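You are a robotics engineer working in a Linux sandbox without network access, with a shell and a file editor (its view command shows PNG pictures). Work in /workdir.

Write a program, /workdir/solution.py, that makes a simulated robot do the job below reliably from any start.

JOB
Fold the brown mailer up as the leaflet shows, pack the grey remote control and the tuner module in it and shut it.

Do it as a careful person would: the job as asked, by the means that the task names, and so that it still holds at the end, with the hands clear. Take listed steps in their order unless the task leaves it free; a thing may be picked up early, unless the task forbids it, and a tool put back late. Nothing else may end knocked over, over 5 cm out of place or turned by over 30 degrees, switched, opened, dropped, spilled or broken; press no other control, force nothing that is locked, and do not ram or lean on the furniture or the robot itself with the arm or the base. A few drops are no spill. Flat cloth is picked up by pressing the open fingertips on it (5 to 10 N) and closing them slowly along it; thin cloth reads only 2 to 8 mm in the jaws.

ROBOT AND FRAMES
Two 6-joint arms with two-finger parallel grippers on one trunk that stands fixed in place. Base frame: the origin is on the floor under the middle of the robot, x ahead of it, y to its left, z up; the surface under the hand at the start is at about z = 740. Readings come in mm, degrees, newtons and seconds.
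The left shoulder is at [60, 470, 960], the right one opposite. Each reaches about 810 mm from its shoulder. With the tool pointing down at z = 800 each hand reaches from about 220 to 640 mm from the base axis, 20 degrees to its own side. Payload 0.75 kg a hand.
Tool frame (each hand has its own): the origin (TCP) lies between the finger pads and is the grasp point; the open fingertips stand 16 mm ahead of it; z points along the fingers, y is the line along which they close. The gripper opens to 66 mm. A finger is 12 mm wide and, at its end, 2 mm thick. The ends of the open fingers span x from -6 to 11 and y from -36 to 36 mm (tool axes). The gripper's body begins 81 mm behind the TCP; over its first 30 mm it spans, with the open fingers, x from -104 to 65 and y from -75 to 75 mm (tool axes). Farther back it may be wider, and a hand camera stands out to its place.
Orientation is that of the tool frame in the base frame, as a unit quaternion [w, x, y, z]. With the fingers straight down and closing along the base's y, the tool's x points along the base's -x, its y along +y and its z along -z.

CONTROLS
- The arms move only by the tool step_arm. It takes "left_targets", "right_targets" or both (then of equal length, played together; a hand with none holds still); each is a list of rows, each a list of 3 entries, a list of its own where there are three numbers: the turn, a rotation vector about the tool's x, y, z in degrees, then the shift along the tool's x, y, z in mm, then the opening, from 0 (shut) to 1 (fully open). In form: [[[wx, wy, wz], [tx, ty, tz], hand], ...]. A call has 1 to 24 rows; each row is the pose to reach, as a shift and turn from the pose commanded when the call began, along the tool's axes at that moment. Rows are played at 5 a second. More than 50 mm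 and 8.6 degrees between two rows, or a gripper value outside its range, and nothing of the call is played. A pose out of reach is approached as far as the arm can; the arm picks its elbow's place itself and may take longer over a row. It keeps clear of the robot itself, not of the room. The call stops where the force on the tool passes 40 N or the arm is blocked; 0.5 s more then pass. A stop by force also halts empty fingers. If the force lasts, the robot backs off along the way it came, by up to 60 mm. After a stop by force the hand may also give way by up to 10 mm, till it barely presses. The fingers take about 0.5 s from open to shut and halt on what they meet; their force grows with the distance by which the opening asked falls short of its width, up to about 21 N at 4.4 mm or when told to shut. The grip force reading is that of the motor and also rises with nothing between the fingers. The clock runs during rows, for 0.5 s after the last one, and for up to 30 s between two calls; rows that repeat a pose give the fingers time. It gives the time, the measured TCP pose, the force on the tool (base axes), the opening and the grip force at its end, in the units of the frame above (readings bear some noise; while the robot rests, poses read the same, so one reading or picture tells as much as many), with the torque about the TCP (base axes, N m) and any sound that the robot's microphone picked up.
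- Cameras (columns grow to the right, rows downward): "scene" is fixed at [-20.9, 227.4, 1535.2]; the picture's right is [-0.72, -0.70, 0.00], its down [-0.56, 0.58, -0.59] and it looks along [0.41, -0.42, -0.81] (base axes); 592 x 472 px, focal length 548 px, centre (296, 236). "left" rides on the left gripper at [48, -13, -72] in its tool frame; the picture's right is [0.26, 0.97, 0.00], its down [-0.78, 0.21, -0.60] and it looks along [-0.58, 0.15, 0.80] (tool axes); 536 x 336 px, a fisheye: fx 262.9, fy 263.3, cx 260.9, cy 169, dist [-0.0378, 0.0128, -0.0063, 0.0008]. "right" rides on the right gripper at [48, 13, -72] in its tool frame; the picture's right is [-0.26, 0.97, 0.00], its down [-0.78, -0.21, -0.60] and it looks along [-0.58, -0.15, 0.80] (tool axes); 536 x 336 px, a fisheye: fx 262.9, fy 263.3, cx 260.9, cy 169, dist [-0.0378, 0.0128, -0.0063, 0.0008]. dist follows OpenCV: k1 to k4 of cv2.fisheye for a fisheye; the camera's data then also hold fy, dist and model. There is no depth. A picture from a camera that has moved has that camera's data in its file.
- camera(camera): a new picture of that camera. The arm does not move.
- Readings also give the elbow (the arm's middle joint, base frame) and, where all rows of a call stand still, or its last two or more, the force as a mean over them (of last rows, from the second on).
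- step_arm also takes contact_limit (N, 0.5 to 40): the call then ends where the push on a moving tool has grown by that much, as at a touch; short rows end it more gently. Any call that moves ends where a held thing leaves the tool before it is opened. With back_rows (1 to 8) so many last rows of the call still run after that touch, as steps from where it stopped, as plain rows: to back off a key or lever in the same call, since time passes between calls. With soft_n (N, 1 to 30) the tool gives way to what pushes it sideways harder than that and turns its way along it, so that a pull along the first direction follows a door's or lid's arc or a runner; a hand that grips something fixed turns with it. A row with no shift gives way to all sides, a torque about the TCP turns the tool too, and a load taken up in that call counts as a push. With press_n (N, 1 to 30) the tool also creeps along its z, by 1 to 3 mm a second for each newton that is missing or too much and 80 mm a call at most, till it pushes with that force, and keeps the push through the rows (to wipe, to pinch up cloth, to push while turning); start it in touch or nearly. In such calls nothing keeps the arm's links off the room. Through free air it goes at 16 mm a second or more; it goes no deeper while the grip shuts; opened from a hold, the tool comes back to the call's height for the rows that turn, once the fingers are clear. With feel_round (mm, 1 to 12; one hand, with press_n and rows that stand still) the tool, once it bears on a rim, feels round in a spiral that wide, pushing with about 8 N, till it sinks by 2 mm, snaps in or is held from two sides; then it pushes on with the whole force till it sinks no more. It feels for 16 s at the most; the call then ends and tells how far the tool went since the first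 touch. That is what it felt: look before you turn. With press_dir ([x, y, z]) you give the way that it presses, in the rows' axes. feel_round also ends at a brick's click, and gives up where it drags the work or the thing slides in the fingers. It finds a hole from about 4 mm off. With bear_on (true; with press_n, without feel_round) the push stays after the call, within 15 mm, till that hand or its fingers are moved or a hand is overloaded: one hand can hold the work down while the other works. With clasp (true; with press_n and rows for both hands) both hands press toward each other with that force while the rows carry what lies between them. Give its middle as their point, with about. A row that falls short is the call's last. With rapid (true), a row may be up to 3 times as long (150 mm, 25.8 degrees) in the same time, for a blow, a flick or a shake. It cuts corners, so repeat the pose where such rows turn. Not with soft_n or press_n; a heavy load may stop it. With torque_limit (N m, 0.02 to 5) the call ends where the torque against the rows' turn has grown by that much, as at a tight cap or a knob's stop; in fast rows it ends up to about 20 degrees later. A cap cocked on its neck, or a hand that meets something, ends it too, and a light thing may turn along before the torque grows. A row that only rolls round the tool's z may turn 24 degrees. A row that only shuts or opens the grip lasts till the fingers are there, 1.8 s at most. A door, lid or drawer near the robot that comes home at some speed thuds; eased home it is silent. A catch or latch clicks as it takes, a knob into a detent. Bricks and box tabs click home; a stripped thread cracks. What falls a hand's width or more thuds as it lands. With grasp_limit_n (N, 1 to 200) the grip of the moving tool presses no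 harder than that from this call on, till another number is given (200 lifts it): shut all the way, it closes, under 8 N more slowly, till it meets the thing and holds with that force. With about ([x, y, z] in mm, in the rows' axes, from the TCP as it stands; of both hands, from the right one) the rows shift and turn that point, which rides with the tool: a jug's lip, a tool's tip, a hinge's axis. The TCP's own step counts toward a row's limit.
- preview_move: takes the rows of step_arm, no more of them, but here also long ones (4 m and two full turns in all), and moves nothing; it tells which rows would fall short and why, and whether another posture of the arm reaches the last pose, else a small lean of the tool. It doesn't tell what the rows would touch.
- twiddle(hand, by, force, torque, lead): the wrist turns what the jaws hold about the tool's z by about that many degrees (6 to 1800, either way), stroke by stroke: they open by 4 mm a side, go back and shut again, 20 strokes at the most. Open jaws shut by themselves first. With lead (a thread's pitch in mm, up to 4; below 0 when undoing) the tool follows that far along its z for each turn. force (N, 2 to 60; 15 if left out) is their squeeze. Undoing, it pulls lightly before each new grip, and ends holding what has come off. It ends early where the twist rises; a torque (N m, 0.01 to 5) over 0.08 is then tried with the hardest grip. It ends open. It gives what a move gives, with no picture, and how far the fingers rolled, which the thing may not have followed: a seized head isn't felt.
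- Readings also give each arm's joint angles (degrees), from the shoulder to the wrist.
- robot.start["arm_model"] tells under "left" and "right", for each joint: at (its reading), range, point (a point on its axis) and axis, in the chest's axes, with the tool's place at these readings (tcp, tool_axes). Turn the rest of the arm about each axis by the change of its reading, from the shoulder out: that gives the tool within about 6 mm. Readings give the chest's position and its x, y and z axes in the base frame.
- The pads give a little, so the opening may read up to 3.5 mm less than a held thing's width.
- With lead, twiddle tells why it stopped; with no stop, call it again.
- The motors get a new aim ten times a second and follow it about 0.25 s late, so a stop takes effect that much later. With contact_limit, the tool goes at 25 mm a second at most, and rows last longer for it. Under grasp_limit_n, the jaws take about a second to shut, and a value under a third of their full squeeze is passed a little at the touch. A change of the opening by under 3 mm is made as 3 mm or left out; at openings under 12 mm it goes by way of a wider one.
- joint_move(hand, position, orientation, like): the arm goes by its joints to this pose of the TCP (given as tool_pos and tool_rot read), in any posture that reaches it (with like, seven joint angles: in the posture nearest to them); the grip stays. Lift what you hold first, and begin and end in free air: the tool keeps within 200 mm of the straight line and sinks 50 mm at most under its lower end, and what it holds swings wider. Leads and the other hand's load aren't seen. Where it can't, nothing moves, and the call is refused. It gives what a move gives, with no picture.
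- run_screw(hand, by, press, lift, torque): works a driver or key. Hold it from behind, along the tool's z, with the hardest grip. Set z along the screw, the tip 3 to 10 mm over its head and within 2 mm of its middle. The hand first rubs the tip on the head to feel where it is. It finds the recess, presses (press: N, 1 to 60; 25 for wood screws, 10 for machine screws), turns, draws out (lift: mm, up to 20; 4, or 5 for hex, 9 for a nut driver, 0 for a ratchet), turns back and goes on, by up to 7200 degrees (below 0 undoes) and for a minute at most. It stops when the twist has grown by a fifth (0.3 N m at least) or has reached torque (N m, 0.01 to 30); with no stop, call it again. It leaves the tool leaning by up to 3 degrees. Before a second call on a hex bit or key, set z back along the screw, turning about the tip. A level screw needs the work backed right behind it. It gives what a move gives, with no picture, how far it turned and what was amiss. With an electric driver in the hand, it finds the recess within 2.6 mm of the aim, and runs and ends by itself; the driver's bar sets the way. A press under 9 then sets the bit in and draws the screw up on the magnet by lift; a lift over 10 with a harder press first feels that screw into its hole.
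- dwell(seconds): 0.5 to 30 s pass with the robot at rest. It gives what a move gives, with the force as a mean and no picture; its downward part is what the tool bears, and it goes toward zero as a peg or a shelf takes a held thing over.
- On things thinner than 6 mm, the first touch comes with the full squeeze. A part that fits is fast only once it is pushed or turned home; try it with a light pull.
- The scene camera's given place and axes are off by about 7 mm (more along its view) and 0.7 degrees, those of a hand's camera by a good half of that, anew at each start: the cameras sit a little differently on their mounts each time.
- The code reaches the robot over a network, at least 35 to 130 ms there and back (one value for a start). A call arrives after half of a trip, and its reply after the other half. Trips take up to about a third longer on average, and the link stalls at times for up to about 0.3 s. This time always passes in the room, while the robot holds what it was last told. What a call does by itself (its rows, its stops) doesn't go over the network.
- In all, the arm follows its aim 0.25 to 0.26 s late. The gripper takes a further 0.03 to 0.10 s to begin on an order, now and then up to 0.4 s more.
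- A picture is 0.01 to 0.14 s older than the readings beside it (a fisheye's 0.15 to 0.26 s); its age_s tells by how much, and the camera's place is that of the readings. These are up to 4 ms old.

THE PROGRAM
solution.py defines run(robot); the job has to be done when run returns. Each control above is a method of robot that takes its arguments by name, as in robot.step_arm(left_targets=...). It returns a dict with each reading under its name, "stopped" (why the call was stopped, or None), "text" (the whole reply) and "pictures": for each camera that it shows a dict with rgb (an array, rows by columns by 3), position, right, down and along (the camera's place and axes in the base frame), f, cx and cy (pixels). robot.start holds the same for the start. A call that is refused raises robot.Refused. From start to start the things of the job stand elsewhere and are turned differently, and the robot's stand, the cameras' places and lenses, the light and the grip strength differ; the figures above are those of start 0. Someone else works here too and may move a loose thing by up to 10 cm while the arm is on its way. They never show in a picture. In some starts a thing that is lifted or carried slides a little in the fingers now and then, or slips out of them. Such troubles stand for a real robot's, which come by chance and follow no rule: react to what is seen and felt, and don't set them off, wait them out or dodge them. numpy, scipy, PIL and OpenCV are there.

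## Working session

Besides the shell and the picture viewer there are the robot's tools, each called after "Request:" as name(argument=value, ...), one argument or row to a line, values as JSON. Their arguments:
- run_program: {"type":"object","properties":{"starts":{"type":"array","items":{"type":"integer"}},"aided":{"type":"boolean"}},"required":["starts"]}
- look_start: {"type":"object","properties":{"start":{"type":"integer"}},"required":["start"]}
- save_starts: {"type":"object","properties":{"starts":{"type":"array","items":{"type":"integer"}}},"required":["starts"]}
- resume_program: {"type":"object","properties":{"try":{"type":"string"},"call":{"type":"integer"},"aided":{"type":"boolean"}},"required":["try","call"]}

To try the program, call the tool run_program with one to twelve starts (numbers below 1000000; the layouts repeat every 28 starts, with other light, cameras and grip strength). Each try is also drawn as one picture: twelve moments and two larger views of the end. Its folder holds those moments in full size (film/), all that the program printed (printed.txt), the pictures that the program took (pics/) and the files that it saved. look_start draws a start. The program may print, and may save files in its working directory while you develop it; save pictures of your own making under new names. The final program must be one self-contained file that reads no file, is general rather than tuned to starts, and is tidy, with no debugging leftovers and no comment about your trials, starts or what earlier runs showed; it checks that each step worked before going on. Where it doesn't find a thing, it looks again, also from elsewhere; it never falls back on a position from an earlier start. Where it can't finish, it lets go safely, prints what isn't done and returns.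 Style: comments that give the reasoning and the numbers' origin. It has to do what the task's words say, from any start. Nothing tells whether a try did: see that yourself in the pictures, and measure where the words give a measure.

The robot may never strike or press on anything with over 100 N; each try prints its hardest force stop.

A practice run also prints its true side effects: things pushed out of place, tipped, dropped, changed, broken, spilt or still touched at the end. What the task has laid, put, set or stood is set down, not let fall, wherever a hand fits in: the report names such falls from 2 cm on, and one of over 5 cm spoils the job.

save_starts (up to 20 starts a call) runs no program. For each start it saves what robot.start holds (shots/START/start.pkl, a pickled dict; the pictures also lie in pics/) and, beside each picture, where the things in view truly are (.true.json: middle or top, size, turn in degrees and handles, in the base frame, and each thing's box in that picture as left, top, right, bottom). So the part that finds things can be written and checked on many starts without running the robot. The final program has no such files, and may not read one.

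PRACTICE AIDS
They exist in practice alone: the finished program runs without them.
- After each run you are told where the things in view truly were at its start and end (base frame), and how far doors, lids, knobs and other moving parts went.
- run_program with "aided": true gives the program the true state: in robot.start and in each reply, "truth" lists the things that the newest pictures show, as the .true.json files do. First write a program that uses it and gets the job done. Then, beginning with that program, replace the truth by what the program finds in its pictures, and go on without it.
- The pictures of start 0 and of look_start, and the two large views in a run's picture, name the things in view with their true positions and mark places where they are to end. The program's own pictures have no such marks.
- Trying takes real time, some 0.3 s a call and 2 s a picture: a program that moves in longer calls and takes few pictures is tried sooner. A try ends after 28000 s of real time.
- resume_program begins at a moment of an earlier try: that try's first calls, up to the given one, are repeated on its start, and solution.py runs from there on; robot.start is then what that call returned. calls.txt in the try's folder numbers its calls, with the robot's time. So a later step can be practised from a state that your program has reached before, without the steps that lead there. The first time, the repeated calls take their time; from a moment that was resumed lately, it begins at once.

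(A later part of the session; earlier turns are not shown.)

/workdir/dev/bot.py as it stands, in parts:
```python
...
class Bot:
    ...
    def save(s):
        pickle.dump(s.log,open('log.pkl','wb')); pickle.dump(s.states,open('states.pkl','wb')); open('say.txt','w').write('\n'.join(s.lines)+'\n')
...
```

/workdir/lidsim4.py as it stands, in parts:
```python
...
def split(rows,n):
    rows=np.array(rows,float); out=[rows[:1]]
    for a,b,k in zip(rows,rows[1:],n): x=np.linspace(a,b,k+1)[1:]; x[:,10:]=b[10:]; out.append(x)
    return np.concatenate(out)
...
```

Request:
run_program(
  starts=[131,129,133,134,149,160],
)

```text
start 131: the program ran to its end; ended at 1176 s after 534 calls; force stops 0; side effects: none; picture: runs/143_start131/film.png
truly, at the start (base frame, mm): brown mailer middle [332.0, -49.0, 741.0], turned -109.0 degrees; grey remote control middle [504.0, -293.0, 749.0], turned 107.0 degrees; brown mailer inside top [335.0, -50.0, 743.0], turned -109.0 degrees; tuner module middle [378.0, 244.0, 748.0], turned 178.0 degrees; brown mailer left inner wall middle [392.0, 132.0, 741.0], turned to 0.0 degrees (shut 90.0, open 0.0); brown mailer left wall top middle [382.0, 101.0, 741.0], turned to 0.0 degrees (shut 90.0, open 0.0); brown mailer left outer wall middle [371.0, 69.0, 741.0], turned to -0.0 degrees (shut 90.0, open 0.0); brown mailer right back ear middle [376.0, -185.0, 741.0], turned to 0.0 degrees (shut 90.0, open 0.0); brown mailer left front ear middle [287.0, 87.0, 741.0], turned to -0.0 degrees (shut 90.0, open 0.0); brown mailer left back ear middle [449.0, 33.0, 741.0], turned to 0.0 degrees (shut 90.0, open 0.0); brown mailer right outer wall middle [292.0, -166.0, 741.0], turned to -0.0 degrees (shut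 90.0, open 0.0); brown mailer right wall top middle [281.0, -199.0, 741.0], turned to 0.0 degrees (shut 90.0, open 0.0); brown mailer right lid wing middle [462.0, -203.0, 741.0], turned to 0.0 degrees (shut 90.0, open 0.0); brown mailer right inner wall middle [271.0, -230.0, 741.0], turned to 0.0 degrees (shut 90.0, open 0.0); brown mailer back wall middle [414.0, -77.0, 741.0], turned to -0.0 degrees (shut 90.0, open 0.0); brown mailer lid middle [495.0, -104.0, 741.0], turned to -0.0 degrees (shut 90.0, open 0.0)
truly, at the end (base frame, mm): brown mailer middle [352.0, 3.0, 741.0], turned -90.0 degrees; grey remote control middle [383.0, 8.0, 752.0], turned -178.0 degrees; tuner module middle [324.0, -3.0, 751.0], turned -179.0 degrees; lens brush middle [325.0, 427.0, 789.0], turned -90.0 degrees; air blower middle [400.0, 427.0, 796.0], turned -90.0 degrees; swab tube middle [475.0, 427.0, 785.0], turned -90.0 degrees; brown mailer right wall top middle [353.0, -87.0, 803.0], turned to 87.6 degrees (shut 90.0, open 0.0); brown mailer left wall top middle [352.0, 93.0, 803.0], turned to 87.8 degrees (shut 90.0, open 0.0); brown mailer right outer wall middle [353.0, -91.0, 772.0], turned to 89.5 degrees (shut 90.0, open 0.0); screen cleaner middle [550.0, 427.0, 792.0], turned -90.0 degrees; brown mailer right inner wall middle [353.0, -84.0, 773.0], turned to 91.7 degrees (shut 90.0, open 0.0); brown mailer left outer wall middle [352.0, 96.0, 772.0], turned to 89.5 degrees (shut 90.0, open 0.0); brown mailer right lid wing middle [353.0, -79.0, 778.0], turned to 91.8 degrees (shut 90.0, open 0.0); brown mailer left inner wall middle [352.0, 89.0, 773.0], turned to 91.5 degrees (shut 90.0, open 0.0); brown mailer left lid wing middle [353.0, 84.0, 778.0], turned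 to 91.8 degrees (shut 90.0, open 0.0); caddy middle [430.0, 583.0, 754.0], turned -90.0 degrees
truly, parts that move: brown mailer left inner wall turns from 90 (shut) to 0 (open) degrees: 0 at the start, -0.7 to 110.2 on the way, 91.5 at the end; brown mailer left wall top turns from 90 (shut) to 0 (open) degrees: 0 at the start, -0.5 to 94.7 on the way, 87.8 at the end; brown mailer left outer wall turns from 90 (shut) to 0 (open) degrees: -0 at the start, -0.1 to 90.4 on the way, 89.5 at the end; brown mailer right back ear turns from 90 (shut) to 0 (open) degrees: 0 at the start, 0 to 156.9 on the way, 89.5 at the end; brown mailer left front ear turns from 90 (shut) to 0 (open) degrees: -0 at the start, -0 to 158.4 on the way, 89.5 at the end; brown mailer left back ear turns from 90 (shut) to 0 (open) degrees: 0 at the start, 0 to 153.9 on the way, 89.5 at the end; brown mailer right outer wall turns from 90 (shut) to 0 (open) degrees: -0 at the start, -0.1 to 90.4 on the way, 89.5 at the end; brown mailer right wall top turns from 90 (shut) to 0 (open) degrees: 0 at the start, -1.4 to 90.3 on the way, 87.6 at the end
The mailer is folded, packed and shut.

start 129: the program ran to its end; ended at 1080 s after 505 calls; force stops 0; side effects: none; picture: runs/143_start129/film.png
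truly, at the start (base frame, mm): brown mailer middle [354.0, -12.0, 741.0], turned -89.0 degrees; grey remote control middle [323.0, -406.0, 749.0], turned -30.0 degrees; brown mailer inside top [358.0, -12.0, 743.0], turned -89.0 degrees; tuner module middle [577.0, 223.0, 748.0], turned -29.0 degrees; brown mailer right inner wall middle [358.0, -203.0, 741.0], turned to 0.0 degrees (shut 90.0, open 0.0); brown mailer right wall top middle [357.0, -170.0, 741.0], turned to 0.0 degrees (shut 90.0, open 0.0); brown mailer right back ear middle [442.0, -125.0, 741.0], turned to 0.0 degrees (shut 90.0, open 0.0); brown mailer right outer wall middle [357.0, -136.0, 741.0], turned to -0.0 degrees (shut 90.0, open 0.0); brown mailer right lid wing middle [529.0, -113.0, 741.0], turned to 0.0 degrees (shut 90.0, open 0.0); brown mailer left outer wall middle [352.0, 112.0, 741.0], turned to -0.0 degrees (shut 90.0, open 0.0); brown mailer left wall top middle [351.0, 146.0, 741.0], turned to 0.0 degrees (shut 90.0, open 0.0); brown mailer right front ear middle [271.0, -128.0, 741.0], turned to -0.0 degrees (shut 90.0, open 0.0); brown mailer left front ear middle [266.0, 101.0, 741.0], turned to -0.0 degrees (shut 90.0, open 0.0); brown mailer left back ear middle [437.0, 105.0, 741.0], turned to 0.0 degrees (shut 90.0, open 0.0); brown mailer left inner wall middle [350.0, 179.0, 741.0], turned to 0.0 degrees (shut 90.0, open 0.0); brown mailer back wall middle [441.0, -10.0, 741.0], turned to -0.0 degrees (shut 90.0, open 0.0)
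truly, at the end (base frame, mm): brown mailer middle [361.0, -9.0, 741.0], turned -91.0 degrees; grey remote control middle [391.0, -6.0, 752.0], turned 180.0 degrees; brown mailer inside top [365.0, -9.0, 743.0], turned -91.0 degrees; tuner module middle [332.0, -14.0, 751.0], turned 179.0 degrees; lens brush middle [325.0, 427.0, 789.0], turned -90.0 degrees; air blower middle [400.0, 427.0, 796.0], turned -90.0 degrees; swab tube middle [475.0, 427.0, 785.0], turned -90.0 degrees; brown mailer right wall top middle [359.0, -99.0, 802.0], turned to 91.7 degrees (shut 90.0, open 0.0); brown mailer left wall top middle [363.0, 81.0, 803.0], turned to 89.7 degrees (shut 90.0, open 0.0); screen cleaner middle [550.0, 427.0, 792.0], turned -90.0 degrees; brown mailer right outer wall middle [359.0, -102.0, 772.0], turned to 89.6 degrees (shut 90.0, open 0.0); brown mailer left outer wall middle [363.0, 85.0, 772.0], turned to 89.5 degrees (shut 90.0, open 0.0); brown mailer right inner wall middle [359.0, -95.0, 772.0], turned to 87.6 degrees (shut 90.0, open 0.0); brown mailer right lid wing middle [359.0, -90.0, 778.0], turned to 92.7 degrees (shut 90.0, open 0.0); brown mailer left inner wall middle [362.0, 77.0, 773.0], turned to 89.7 degrees (shut 90.0, open 0.0); brown mailer left lid wing middle [363.0, 72.0, 778.0], turned to 91.9 degrees (shut 90.0, open 0.0)
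truly, parts that move: brown mailer right inner wall turns from 90 (shut) to 0 (open) degrees: 0 at the start, 0 to 109.5 on the way, 87.6 at the end; brown mailer right wall top turns from 90 (shut) to 0 (open) degrees: 0 at the start, 0 to 95 on the way, 91.7 at the end; brown mailer right back ear turns from 90 (shut) to 0 (open) degrees: 0 at the start, 0 to 156.6 on the way, 89.5 at the end; brown mailer right outer wall turns from 90 (shut) to 0 (open) degrees: -0 at the start, -0.2 to 90 on the way, 89.6 at the end; brown mailer right lid wing turns from 90 (shut) to 0 (open) degrees: 0 at the start, -1.4 to 172 on the way, 92.7 at the end; brown mailer left outer wall turns from 90 (shut) to 0 (open) degrees: -0 at the start, -0.1 to 90.1 on the way, 89.5 at the end; brown mailer left wall top turns from 90 (shut) to 0 (open) degrees: 0 at the start, 0 to 90.4 on the way, 89.7 at the end; brown mailer right front ear turns from 90 (shut) to 0 (open) degrees: -0 at the start, -0 to 158 on the way, 89.5 at the end
The mailer is folded, packed and shut.

start 133: the program ran to its end; ended at 1055 s after 487 calls; force stops 0; side effects: none; picture: runs/143_start133/film.png
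truly, at the start (base frame, mm): brown mailer middle [350.0, 24.0, 741.0], turned -71.0 degrees; grey remote control middle [460.0, -251.0, 749.0], turned -175.0 degrees; brown mailer inside top [353.0, 25.0, 743.0], turned -71.0 degrees; tuner module middle [499.0, 290.0, 748.0], turned -105.0 degrees; brown mailer right front ear middle [306.0, -113.0, 741.0], turned to -0.0 degrees (shut 90.0, open 0.0); brown mailer right wall top middle [401.0, -126.0, 741.0], turned to 0.0 degrees (shut 90.0, open 0.0); brown mailer right outer wall middle [390.0, -94.0, 741.0], turned to -0.0 degrees (shut 90.0, open 0.0); brown mailer right inner wall middle [412.0, -157.0, 741.0], turned to 0.0 degrees (shut 90.0, open 0.0); brown mailer left back ear middle [393.0, 160.0, 741.0], turned to 0.0 degrees (shut 90.0, open 0.0); brown mailer left wall top middle [298.0, 173.0, 741.0], turned to 0.0 degrees (shut 90.0, open 0.0); brown mailer left outer wall middle [309.0, 141.0, 741.0], turned to -0.0 degrees (shut 90.0, open 0.0); brown mailer left inner wall middle [288.0, 204.0, 741.0], turned to 0.0 degrees (shut 90.0, open 0.0); brown mailer left lid wing middle [480.0, 179.0, 741.0], turned to 0.0 degrees (shut 90.0, open 0.0); brown mailer front wall middle [268.0, -4.0, 741.0], turned to 0.0 degrees (shut 90.0, open 0.0); brown mailer right back ear middle [468.0, -57.0, 741.0], turned to 0.0 degrees (shut 90.0, open 0.0); brown mailer back wall middle [432.0, 52.0, 741.0], turned to -0.0 degrees (shut 90.0, open 0.0)
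truly, at the end (base frame, mm): brown mailer middle [361.0, -3.0, 741.0], turned -91.0 degrees; grey remote control middle [393.0, 0.0, 752.0], turned 180.0 degrees; brown mailer inside top [365.0, -3.0, 743.0], turned -91.0 degrees; tuner module middle [332.0, -9.0, 751.0], turned 179.0 degrees; lens brush middle [325.0, 477.0, 789.0], turned -90.0 degrees; air blower middle [400.0, 477.0, 796.0], turned -90.0 degrees; swab tube middle [475.0, 477.0, 785.0], turned -90.0 degrees; brown mailer right wall top middle [360.0, -93.0, 803.0], turned to 88.5 degrees (shut 90.0, open 0.0); brown mailer left wall top middle [362.0, 87.0, 803.0], turned to 88.0 degrees (shut 90.0, open 0.0); brown mailer right outer wall middle [360.0, -97.0, 772.0], turned to 89.5 degrees (shut 90.0, open 0.0); brown mailer right inner wall middle [360.0, -89.0, 773.0], turned to 90.9 degrees (shut 90.0, open 0.0); brown mailer right lid wing middle [361.0, -84.0, 778.0], turned to 92.0 degrees (shut 90.0, open 0.0); brown mailer left outer wall middle [362.0, 91.0, 772.0], turned to 89.5 degrees (shut 90.0, open 0.0); brown mailer left inner wall middle [362.0, 83.0, 773.0], turned to 91.4 degrees (shut 90.0, open 0.0); brown mailer left lid wing middle [363.0, 78.0, 778.0], turned to 91.4 degrees (shut 90.0, open 0.0); screen cleaner middle [550.0, 477.0, 792.0], turned -90.0 degrees
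truly, parts that move: brown mailer right front ear turns from 90 (shut) to 0 (open) degrees: -0 at the start, -0 to 159.4 on the way, 89.5 at the end; brown mailer right wall top turns from 90 (shut) to 0 (open) degrees: 0 at the start, 0 to 91.7 on the way, 88.5 at the end; brown mailer right outer wall turns from 90 (shut) to 0 (open) degrees: -0 at the start, -0.1 to 90.4 on the way, 89.5 at the end; brown mailer right inner wall turns from 90 (shut) to 0 (open) degrees: 0 at the start, 0 to 107.8 on the way, 90.9 at the end; brown mailer left back ear turns from 90 (shut) to 0 (open) degrees: 0 at the start, 0 to 156.6 on the way, 89.5 at the end; brown mailer left wall top turns from 90 (shut) to 0 (open) degrees: 0 at the start, -0.6 to 93.8 on the way, 88 at the end; brown mailer left outer wall turns from 90 (shut) to 0 (open) degrees: -0 at the start, -0.1 to 90.4 on the way, 89.5 at the end; brown mailer left inner wall turns from 90 (shut) to 0 (open) degrees: 0 at the start, 0 to 110.9 on the way, 91.4 at the end
The mailer is folded, packed and shut.

start 134: the program ran to its end; ended at 1055 s after 485 calls; force stops 0; side effects: none; picture: runs/143_start134/film.png
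truly, at the start (base frame, mm): brown mailer middle [359.0, 17.0, 741.0], turned -90.0 degrees; grey remote control middle [557.0, -242.0, 749.0], turned 47.0 degrees; brown mailer inside top [363.0, 17.0, 743.0], turned -90.0 degrees; tuner module middle [488.0, 243.0, 748.0], turned 155.0 degrees; brown mailer right outer wall middle [360.0, -107.0, 741.0], turned to -0.0 degrees (shut 90.0, open 0.0); brown mailer right wall top middle [360.0, -141.0, 741.0], turned to 0.0 degrees (shut 90.0, open 0.0); brown mailer right front ear middle [274.0, -98.0, 741.0], turned to -0.0 degrees (shut 90.0, open 0.0); brown mailer right inner wall middle [360.0, -174.0, 741.0], turned to 0.0 degrees (shut 90.0, open 0.0); brown mailer right back ear middle [445.0, -97.0, 741.0], turned to 0.0 degrees (shut 90.0, open 0.0); brown mailer left front ear middle [273.0, 132.0, 741.0], turned to -0.0 degrees (shut 90.0, open 0.0); brown mailer front wall middle [272.0, 17.0, 741.0], turned to 0.0 degrees (shut 90.0, open 0.0); brown mailer left outer wall middle [358.0, 141.0, 741.0], turned to -0.0 degrees (shut 90.0, open 0.0); brown mailer left wall top middle [358.0, 175.0, 741.0], turned to 0.0 degrees (shut 90.0, open 0.0); brown mailer back wall middle [446.0, 18.0, 741.0], turned to -0.0 degrees (shut 90.0, open 0.0); brown mailer left inner wall middle [358.0, 208.0, 741.0], turned to 0.0 degrees (shut 90.0, open 0.0); brown mailer right lid wing middle [533.0, -86.0, 741.0], turned to 0.0 degrees (shut 90.0, open 0.0)
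truly, at the end (base frame, mm): brown mailer middle [355.0, -6.0, 741.0], turned -89.0 degrees; grey remote control middle [385.0, -1.0, 752.0], turned -178.0 degrees; brown mailer inside top [359.0, -6.0, 743.0], turned -89.0 degrees; tuner module middle [325.0, -5.0, 751.0], turned 0.0 degrees; brown mailer right wall top middle [356.0, -96.0, 802.0], turned to 90.8 degrees (shut 90.0, open 0.0); brown mailer left wall top middle [354.0, 84.0, 802.0], turned to 93.9 degrees (shut 90.0, open 0.0); brown mailer right outer wall middle [356.0, -99.0, 772.0], turned to 89.5 degrees (shut 90.0, open 0.0); swab tube middle [525.0, 477.0, 785.0], turned -90.0 degrees; brown mailer right lid wing middle [357.0, -88.0, 778.0], turned to 90.5 degrees (shut 90.0, open 0.0); brown mailer right inner wall middle [356.0, -92.0, 772.0], turned to 88.5 degrees (shut 90.0, open 0.0); brown mailer left outer wall middle [354.0, 88.0, 772.0], turned to 89.6 degrees (shut 90.0, open 0.0); brown mailer left inner wall middle [354.0, 80.0, 772.0], turned to 85.5 degrees (shut 90.0, open 0.0); brown mailer left lid wing middle [355.0, 75.0, 778.0], turned to 92.3 degrees (shut 90.0, open 0.0); screen cleaner middle [600.0, 477.0, 792.0], turned -90.0 degrees; brown mailer lid middle [356.0, -6.0, 800.0], turned to 91.3 degrees (shut 90.0, open 0.0); brown mailer front wall middle [298.0, -6.0, 772.0], turned to 89.3 degrees (shut 90.0, open 0.0)
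truly, parts that move: brown mailer right outer wall turns from 90 (shut) to 0 (open) degrees: -0 at the start, -0.1 to 90.4 on the way, 89.5 at the end; brown mailer right wall top turns from 90 (shut) to 0 (open) degrees: 0 at the start, 0 to 94 on the way, 90.8 at the end; brown mailer right front ear turns from 90 (shut) to 0 (open) degrees: -0 at the start, -0 to 158.7 on the way, 89.5 at the end; brown mailer right inner wall turns from 90 (shut) to 0 (open) degrees: 0 at the start, 0 to 110.1 on the way, 88.5 at the end; brown mailer right back ear turns from 90 (shut) to 0 (open) degrees: 0 at the start, 0 to 157.7 on the way, 89.5 at the end; brown mailer left front ear turns from 90 (shut) to 0 (open) degrees: -0 at the start, -0 to 160.2 on the way, 89.5 at the end; brown mailer front wall turns from 90 (shut) to 0 (open) degrees: 0 at the start, 0 to 92 on the way, 89.3 at the end; brown mailer left outer wall turns from 90 (shut) to 0 (open) degrees: -0 at the start, -0 to 90.4 on the way, 89.6 at the end
The mailer is folded, packed and shut.

start 149: the program ran to its end; ended at 1188 s after 554 calls; force stops 0; side effects: none; picture: runs/143_start149/film.png
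truly, at the start (base frame, mm): brown mailer middle [333.0, 26.0, 741.0], turned -90.0 degrees; grey remote control middle [506.0, -238.0, 749.0], turned 109.0 degrees; brown mailer inside top [337.0, 26.0, 743.0], turned -90.0 degrees; tuner module middle [360.0, 407.0, 748.0], turned 8.0 degrees; brown mailer right outer wall middle [333.0, -98.0, 741.0], turned to -0.0 degrees (shut 90.0, open 0.0); brown mailer right wall top middle [333.0, -132.0, 741.0], turned to 0.0 degrees (shut 90.0, open 0.0); brown mailer right inner wall middle [334.0, -165.0, 741.0], turned to 0.0 degrees (shut 90.0, open 0.0); brown mailer right back ear middle [419.0, -89.0, 741.0], turned to 0.0 degrees (shut 90.0, open 0.0); brown mailer right front ear middle [248.0, -89.0, 741.0], turned to -0.0 degrees (shut 90.0, open 0.0); brown mailer back wall middle [420.0, 26.0, 741.0], turned to -0.0 degrees (shut 90.0, open 0.0); brown mailer front wall middle [246.0, 25.0, 741.0], turned to 0.0 degrees (shut 90.0, open 0.0); brown mailer right lid wing middle [506.0, -78.0, 741.0], turned to 0.0 degrees (shut 90.0, open 0.0); brown mailer lid middle [505.0, 27.0, 741.0], turned to -0.0 degrees (shut 90.0, open 0.0); brown mailer left wall top middle [332.0, 184.0, 741.0], turned to 0.0 degrees (shut 90.0, open 0.0); brown mailer left outer wall middle [332.0, 150.0, 741.0], turned to -0.0 degrees (shut 90.0, open 0.0); brown mailer left inner wall middle [332.0, 217.0, 741.0], turned to 0.0 degrees (shut 90.0, open 0.0)
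truly, at the end (base frame, mm): brown mailer middle [359.0, -5.0, 741.0], turned -91.0 degrees; grey remote control middle [390.0, 0.0, 752.0], turned 0.0 degrees; brown mailer inside top [363.0, -6.0, 743.0], turned -91.0 degrees; tuner module middle [331.0, -12.0, 751.0], turned 178.0 degrees; lens brush middle [325.0, 527.0, 789.0], turned -90.0 degrees; air blower middle [400.0, 527.0, 796.0], turned -90.0 degrees; brown mailer right wall top middle [358.0, -96.0, 803.0], turned to 87.4 degrees (shut 90.0, open 0.0); brown mailer left wall top middle [360.0, 85.0, 803.0], turned to 87.5 degrees (shut 90.0, open 0.0); swab tube middle [475.0, 527.0, 785.0], turned -90.0 degrees; brown mailer right outer wall middle [358.0, -99.0, 772.0], turned to 89.5 degrees (shut 90.0, open 0.0); brown mailer right inner wall middle [358.0, -92.0, 773.0], turned to 92.0 degrees (shut 90.0, open 0.0); brown mailer right lid wing middle [359.0, -86.0, 778.0], turned to 94.9 degrees (shut 90.0, open 0.0); brown mailer left outer wall middle [360.0, 88.0, 772.0], turned to 89.5 degrees (shut 90.0, open 0.0); brown mailer left inner wall middle [360.0, 81.0, 773.0], turned to 91.8 degrees (shut 90.0, open 0.0); brown mailer left lid wing middle [361.0, 76.0, 778.0], turned to 92.2 degrees (shut 90.0, open 0.0); screen cleaner middle [550.0, 527.0, 792.0], turned -90.0 degrees
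truly, parts that move: brown mailer right outer wall turns from 90 (shut) to 0 (open) degrees: -0 at the start, -0.1 to 90.3 on the way, 89.5 at the end; brown mailer right wall top turns from 90 (shut) to 0 (open) degrees: 0 at the start, -1 to 92 on the way, 87.4 at the end; brown mailer right inner wall turns from 90 (shut) to 0 (open) degrees: 0 at the start, -0.3 to 108.8 on the way, 92 at the end; brown mailer right back ear turns from 90 (shut) to 0 (open) degrees: 0 at the start, 0 to 156.6 on the way, 89.5 at the end; brown mailer right front ear turns from 90 (shut) to 0 (open) degrees: -0 at the start, -0 to 156.1 on the way, 89.5 at the end; brown mailer back wall turns from 90 (shut) to 0 (open) degrees: -0 at the start, -0 to 91.3 on the way, 91 at the end; brown mailer front wall turns from 90 (shut) to 0 (open) degrees: 0 at the start, 0 to 92 on the way, 89.3 at the end; brown mailer right lid wing turns from 90 (shut) to 0 (open) degrees: 0 at the start, -1.4 to 172 on the way, 94.9 at the end
The mailer is folded, packed and shut.

start 160: the program ran to its end; ended at 1100 s after 507 calls; force stops 0; side effects: none; picture: runs/143_start160/film.png
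truly, at the start (base frame, mm): brown mailer middle [378.0, -158.0, 741.0], turned -57.0 degrees; grey remote control middle [566.0, -400.0, 749.0], turned 11.0 degrees; brown mailer inside top [381.0, -156.0, 743.0], turned -57.0 degrees; tuner module middle [533.0, 161.0, 748.0], turned 36.0 degrees; brown mailer right wall top middle [464.0, -290.0, 741.0], turned to 0.0 degrees (shut 90.0, open 0.0); brown mailer right front ear middle [369.0, -301.0, 741.0], turned to -0.0 degrees (shut 90.0, open 0.0); brown mailer right inner wall middle [482.0, -318.0, 741.0], turned to 0.0 degrees (shut 90.0, open 0.0); brown mailer right outer wall middle [445.0, -262.0, 741.0], turned to -0.0 degrees (shut 90.0, open 0.0); caddy middle [480.0, 483.0, 754.0], turned -90.0 degrees; brown mailer right back ear middle [512.0, -208.0, 741.0], turned to 0.0 degrees (shut 90.0, open 0.0); brown mailer front wall middle [305.0, -205.0, 741.0], turned to 0.0 degrees (shut 90.0, open 0.0); lens brush middle [375.0, 327.0, 789.0], turned -90.0 degrees; brown mailer back wall middle [451.0, -111.0, 741.0], turned to -0.0 degrees (shut 90.0, open 0.0); air blower middle [450.0, 327.0, 796.0], turned -90.0 degrees; brown mailer right lid wing middle [580.0, -151.0, 741.0], turned to 0.0 degrees (shut 90.0, open 0.0); swab tube middle [525.0, 327.0, 785.0], turned -90.0 degrees
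truly, at the end (base frame, mm): brown mailer middle [360.0, -38.0, 741.0], turned -91.0 degrees; grey remote control middle [390.0, -34.0, 752.0], turned 179.0 degrees; tuner module middle [329.0, -29.0, 751.0], turned -2.0 degrees; lens brush middle [375.0, 327.0, 789.0], turned -90.0 degrees; air blower middle [450.0, 327.0, 796.0], turned -90.0 degrees; brown mailer right wall top middle [358.0, -128.0, 802.0], turned to 91.1 degrees (shut 90.0, open 0.0); swab tube middle [525.0, 327.0, 785.0], turned -90.0 degrees; brown mailer right outer wall middle [358.0, -132.0, 772.0], turned to 89.6 degrees (shut 90.0, open 0.0); brown mailer right lid wing middle [359.0, -120.0, 778.0], turned to 91.7 degrees (shut 90.0, open 0.0); brown mailer right inner wall middle [358.0, -125.0, 772.0], turned to 88.2 degrees (shut 90.0, open 0.0); brown mailer left wall top middle [362.0, 52.0, 802.0], turned to 91.9 degrees (shut 90.0, open 0.0); screen cleaner middle [600.0, 327.0, 792.0], turned -90.0 degrees; caddy middle [480.0, 483.0, 754.0], turned -90.0 degrees; brown mailer left outer wall middle [362.0, 55.0, 772.0], turned to 89.6 degrees (shut 90.0, open 0.0); brown mailer lid middle [360.0, -38.0, 800.0], turned to 91.3 degrees (shut 90.0, open 0.0); brown mailer left inner wall middle [361.0, 48.0, 772.0], turned to 87.4 degrees (shut 90.0, open 0.0)
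truly, parts that move: brown mailer right wall top turns from 90 (shut) to 0 (open) degrees: 0 at the start, 0 to 94.9 on the way, 91.1 at the end; brown mailer right front ear turns from 90 (shut) to 0 (open) degrees: -0 at the start, -0 to 161.3 on the way, 89.5 at the end; brown mailer right inner wall turns from 90 (shut) to 0 (open) degrees: 0 at the start, 0 to 110.1 on the way, 88.2 at the end; brown mailer right outer wall turns from 90 (shut) to 0 (open) degrees: -0 at the start, -0.1 to 90.4 on the way, 89.6 at the end; brown mailer right back ear turns from 90 (shut) to 0 (open) degrees: 0 at the start, 0 to 158.6 on the way, 89.5 at the end; brown mailer front wall turns from 90 (shut) to 0 (open) degrees: 0 at the start, 0 to 92.2 on the way, 89.3 at the end; brown mailer back wall turns from 90 (shut) to 0 (open) degrees: -0 at the start, -0 to 91.3 on the way, 91.1 at the end; brown mailer right lid wing turns from 90 (shut) to 0 (open) degrees: 0 at the start, -1.4 to 172 on the way, 91.7 at the end
The mailer is folded, packed and shut.
```

```bash
cd /workdir && ls runs/143_start131 runs/143_start131/film && ls runs/143_start131/pics | tail -8 && python3 - <<'E'
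import glob,os
from PIL import Image, ImageDraw
runs=sorted(glob.glob('runs/142_start*'))+sorted(glob.glob('runs/143_start*'))
ims=[]
for r in runs:
    p=sorted(glob.glob(r+'/pics/*_right.png'),key=lambda s:int(os.path.basename(s).split('_')[0]))[-1]
    im=Image.open(p).convert('RGB'); ImageDraw.Draw(im).text((4,4),r.split('/')[1],fill=(255,255,0)); ims.append(im)
w,h=ims[0].size
S=Image.new('RGB',(w*3,h*4))
for i,im in enumerate(ims): S.paste(im,((i%3)*w,(i//3)*h))
S.save('v/ends_final12.png'); print(S.size)
E
for r in runs/142_start* runs/143_start*; do echo "== $r"; cat $r/printed.txt | tail -5; done
```

```text
runs/143_start131:
calls.txt
film
film.png
pics
printed.txt
solution.py

runs/143_start131/film:
00_0s.png
01_40s.png
02_76s.png
03_116s.png
04_171s.png
05_251s.png
06_401s.png
07_560s.png
08_733s.png
09_862s.png
10_1010s.png
11_1176s.png
572_left.json
572_left.png
574_left.json
574_left.png
583_right.json
583_right.png
589_right.json
589_right.png
(1608, 1344)
== runs/142_start123
The mailer is folded, packed and shut.
== runs/142_start124
The mailer is folded, packed and shut.
== runs/142_start125
The mailer is folded, packed and shut.
== runs/142_start126
The mailer is folded, packed and shut.
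== runs/142_start127
The mailer is folded, packed and shut.
== runs/142_start128
The mailer is folded, packed and shut.
== runs/143_start129
The mailer is folded, packed and shut.
== runs/143_start131
The mailer is folded, packed and shut.
== runs/143_start133
The mailer is folded, packed and shut.
== runs/143_start134
The mailer is folded, packed and shut.
== runs/143_start149
The mailer is folded, packed and shut.
== runs/143_start160
The mailer is folded, packed and shut.
```

View /workdir/v/ends_final12.png

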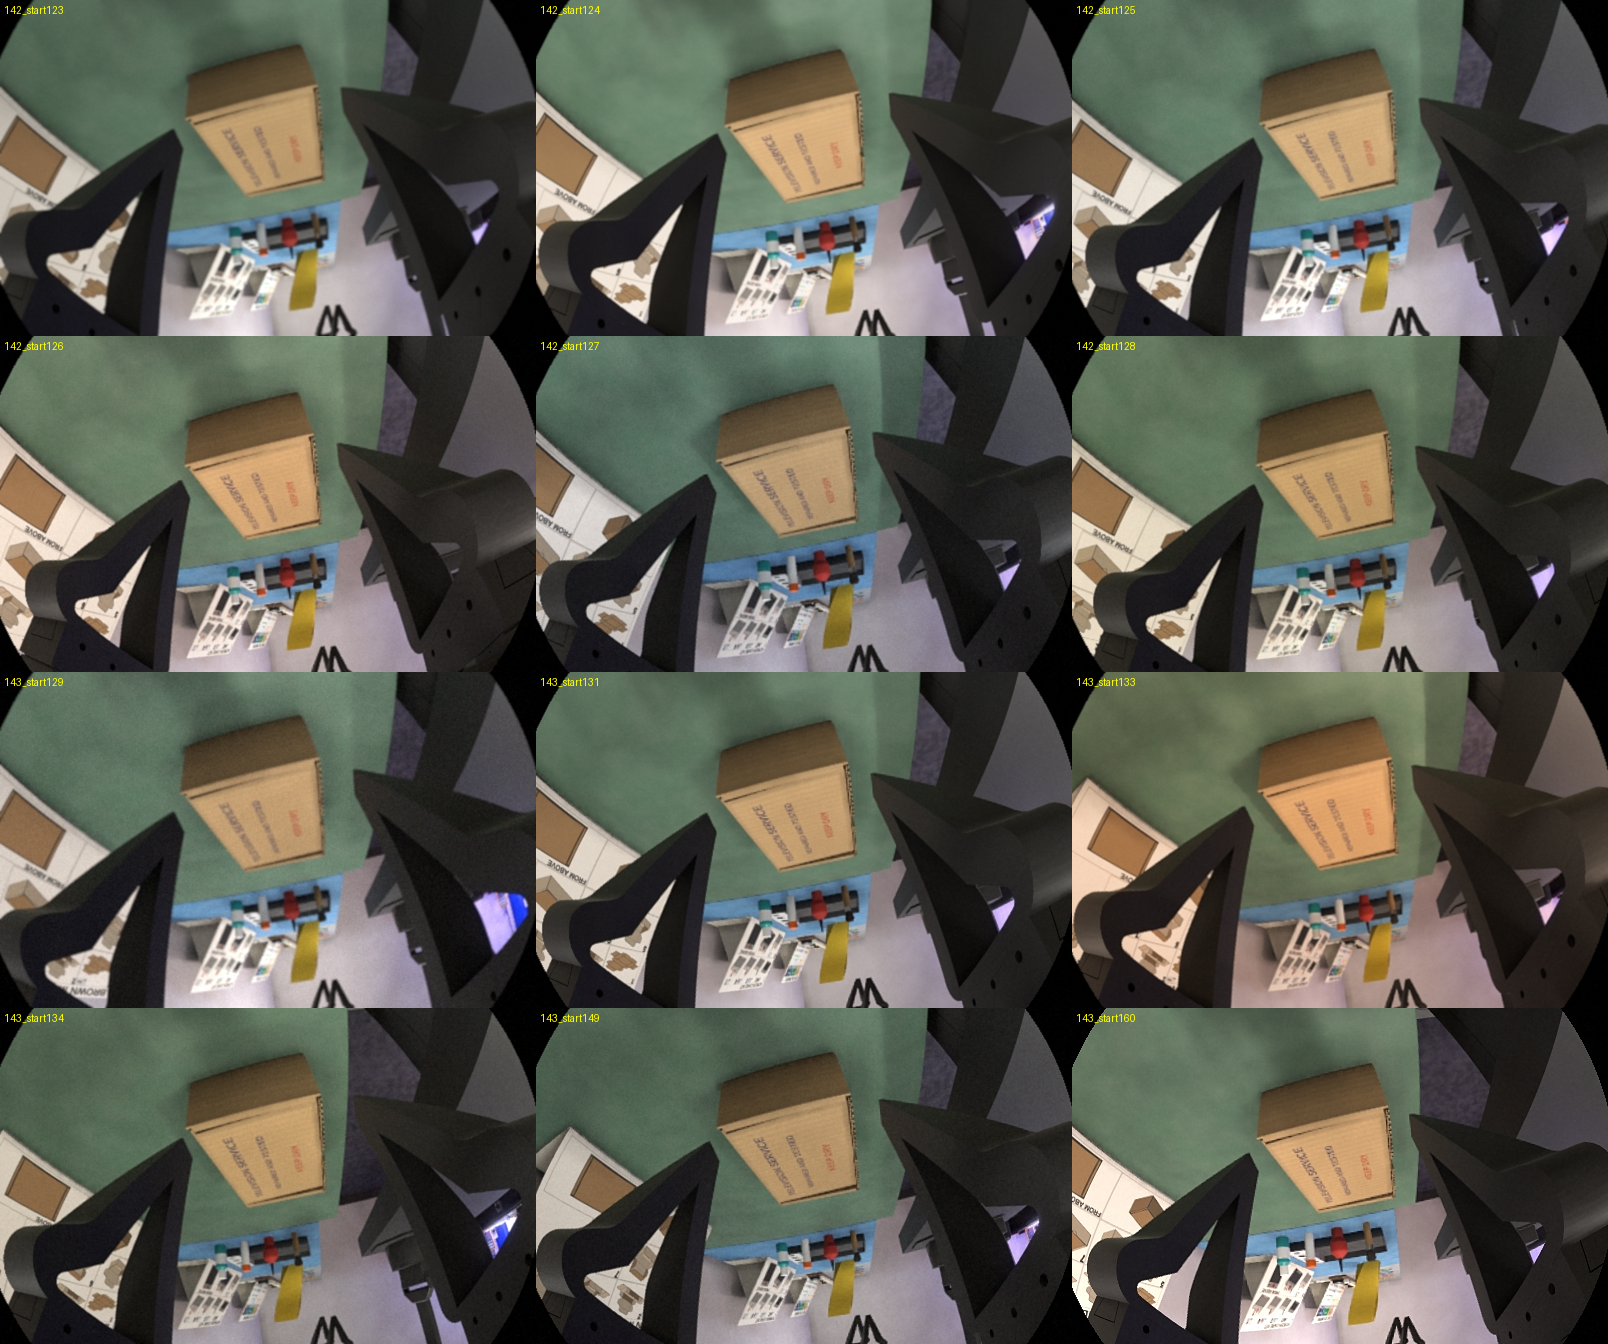

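```bash
cd /workdir && md5sum solution.py runs/14[23]_start*/solution.py | awk '{print $1}' | sort | uniq -c && python3 -m pyflakes solution.py 2>&1 | head; echo "--- file access / aids / leftovers"; grep -nE "open\(|imwrite|\.save\(|pickle|np\.load|truth|import os|TODO|DEBUG|debug|XXX" solution.py; echo "--- trial talk"; grep -niE "trial|earlier run|practice|start [0-9]|starts |tuned|in tests|observed|was seen" solution.py; echo "--- prints"; grep -n "print(" solution.py; echo "--- head"; sed -n 1,60p solution.py; echo ...; tail -75 solution.py
```

```text
     13 0ce442d381c3bf8e1de55f698c0b9eae
python3.13: No module named pyflakes
--- file access / aids / leftovers
--- trial talk
--- prints
1995:            print(f'Gave up: {why}. Not done: {"; ".join(task for _, task in STEPS[done:])}.')
1997:    print('The mailer is folded, packed and shut.')
--- head
"""Fold the brown mailer, pack the remote control and the tuner module, and shut the lid.

Units are mm, degrees and newtons. Poses are 4x4 matrices.

The mailer's own frame has its origin on the table under the middle of the floor panel, X toward
the lid, Y to the left and z up. Moves are written once, for the left hand on the left side, and
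mirrored for the right hand.

The arms' readings are degrees off, so both are first calibrated on pictures of the flat blank.
From then on a model of the mailer is fitted to the hands' pictures before and after each fold.
"""
import re
from collections import namedtuple
from contextlib import suppress

import cv2
import numpy as np
from scipy.ndimage import map_coordinates
from scipy.optimize import least_squares
from scipy.spatial.transform import Rotation

inv, norm = np.linalg.inv, np.linalg.norm
X_AXIS, Y_AXIS, Z_AXIS = np.eye(3)
TABLE = 740.0


class Trouble(Exception):
    """A move was stopped or cannot be made, or a step did not work."""


# ------------------------------------------------------------------------------------ geometry

def vec(*values):
    return np.array(values, float)


def cos_sin(angle):
    return np.cos(np.radians(angle)), np.sin(np.radians(angle))


def rot(axis, angle):
    """Turn about an axis (Rodrigues' formula)."""
    x, y, z = np.asarray(axis, float) / norm(axis)
    c, s = cos_sin(angle)
    K = vec((0, -z, y), (z, 0, -x), (-y, x, 0))
    return np.eye(3) + s * K + (1 - c) * K @ K


def from_rotvec(w):
    return Rotation.from_rotvec(w, degrees=True).as_matrix()


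def to_rotvec(R):
    return Rotation.from_matrix(R).as_rotvec(degrees=True)


def pose(p=(0, 0, 0), R=np.eye(3)):
    T = np.eye(4)
    T[:3, :3], T[:3, 3] = R, p
    return T
...
    check_lid(bench)
    bench.park(bench.right)


# ----------------------------------------------------------------------------------- the whole job

# Each step begins and ends with the hands parked, and goes on from how it finds things.
STEPS = ((set_up, 'find the mailer'),
         (make_room, 'lay it within reach'),
         (prepare_left, 'crease the flaps on the left'),
         (prepare_right, 'crease the flaps on the right'),
         (tilt_back, 'lift the back wall'),
         (tilt_front, 'lift the front wall'),
         (fold_right, 'raise these walls and lock the right side over their ears'),
         (fold_left, 'lock the left side'),
         (pack_tuner, 'pack the tuner module'),
         (pack_remote, 'pack the remote control'),
         (crease_right, 'fold the tuck and the right wing'),
         (crease_left, 'fold the left wing'),
         (shut_lid, 'shut the lid'))


def retreat(bench):
    """Let go safely from wherever a step ended; a hand that holds the mailer down goes last."""
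    for arm in sorted(bench.arms, key=lambda arm: arm not in bench.movers):
        for _ in range(3):
            with suppress(Trouble, bench.robot.Refused):
                if holds(arm):
                    put_back(bench, arm)
                bench.back_out(arm)
                bench.park(arm)
                break


def take_stock(bench):
    """See how things stand after a step that went wrong."""
    for name in ('front', 'back'):
        if not bench.settled and bench.angles[name] > 45:
            bench.expect(name, 48)      # it was only held up, and has sprung back
    if bench.sightings:
        bench.survey(bench.right)
        bench.park(bench.right)
    for arm in bench.arms:
        if arm.load and not holds(arm):
            name, arm.load = arm.load, None
            try:
                locate_goods(bench, [name])
            except Trouble:
                del bench.goods[name]       # not on the table: the packing looks for it in the tray
            bench.park(*bench.arms)


def attempt(bench, step):
    """Try a step up to four times; returns why the last try failed, or None."""
    for tries in range(4):
        try:
            if tries:
                take_stock(bench)
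            return step(bench)
        except (Trouble, bench.robot.Refused) as trouble:
            why = trouble
            retreat(bench)
        if any(map(holds, bench.arms)):
            break       # any further move would open the hand in mid-air
    return why


def run(robot):
    bench = Bench(robot)
    for done, (step, _) in enumerate(STEPS):
        why = attempt(bench, step)
        if why:
            print(f'Gave up: {why}. Not done: {"; ".join(task for _, task in STEPS[done:])}.')
            return
    print('The mailer is folded, packed and shut.')
```

View /workdir/runs/143_start160/film.png

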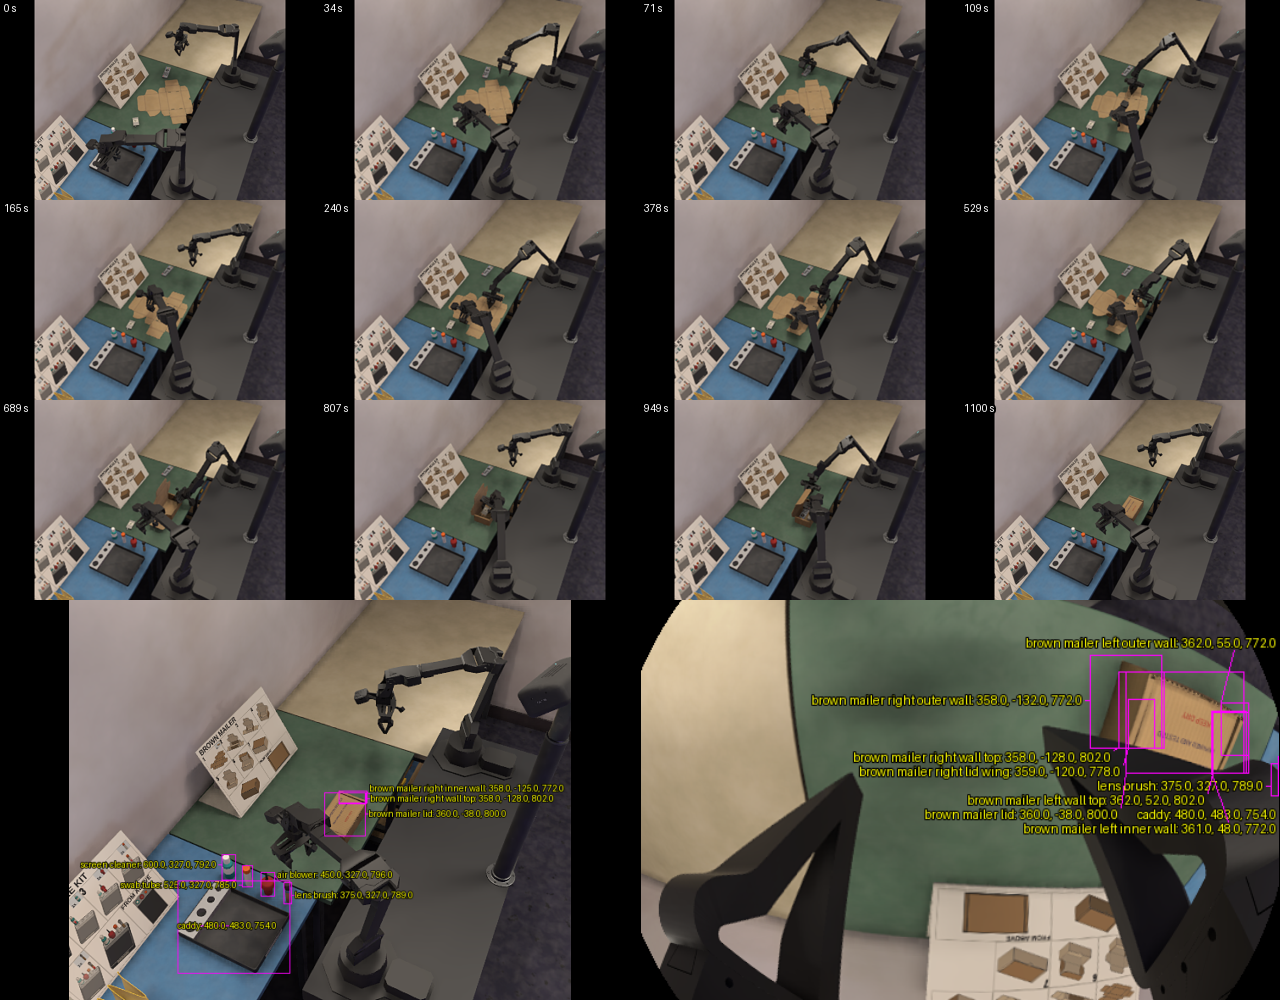

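```bash
cd /workdir && head -5 runs/143_start160/calls.txt; echo ...; for r in runs/142_start* runs/143_start*; do echo "$r calls=$(wc -l < $r/calls.txt) slip=$(grep -ciE 'slip|left the|lost|thud|drop|fell' $r/calls.txt) block=$(grep -ciE 'block' $r/calls.txt) refused=$(grep -ciE 'refus' $r/calls.txt)"; done; echo; cat runs/14[23]_start*/calls.txt | sed -E 's/[-0-9.]+/N/g' | cut -c1-110 | sort | uniq -c | sort -rn | head -20
```

```text
1 2.9 s step_arm
2 3.7 s joint_move
3 4.5 s joint_move
4 5.3 s step_arm
5 5.4 s camera
...
runs/142_start123 calls=478 slip=0 block=0 refused=0
runs/142_start124 calls=498 slip=0 block=0 refused=0
runs/142_start125 calls=494 slip=0 block=0 refused=0
runs/142_start126 calls=519 slip=0 block=0 refused=0
runs/142_start127 calls=482 slip=0 block=0 refused=0
runs/142_start128 calls=561 slip=0 block=0 refused=0
runs/143_start129 calls=505 slip=0 block=0 refused=0
runs/143_start131 calls=534 slip=0 block=0 refused=0
runs/143_start133 calls=487 slip=0 block=0 refused=0
runs/143_start134 calls=485 slip=0 block=0 refused=0
runs/143_start149 calls=554 slip=0 block=0 refused=0
runs/143_start160 calls=507 slip=0 block=0 refused=0

   5038 N N s step_arm
   1036 N N s camera
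     30 N N s joint_move
```

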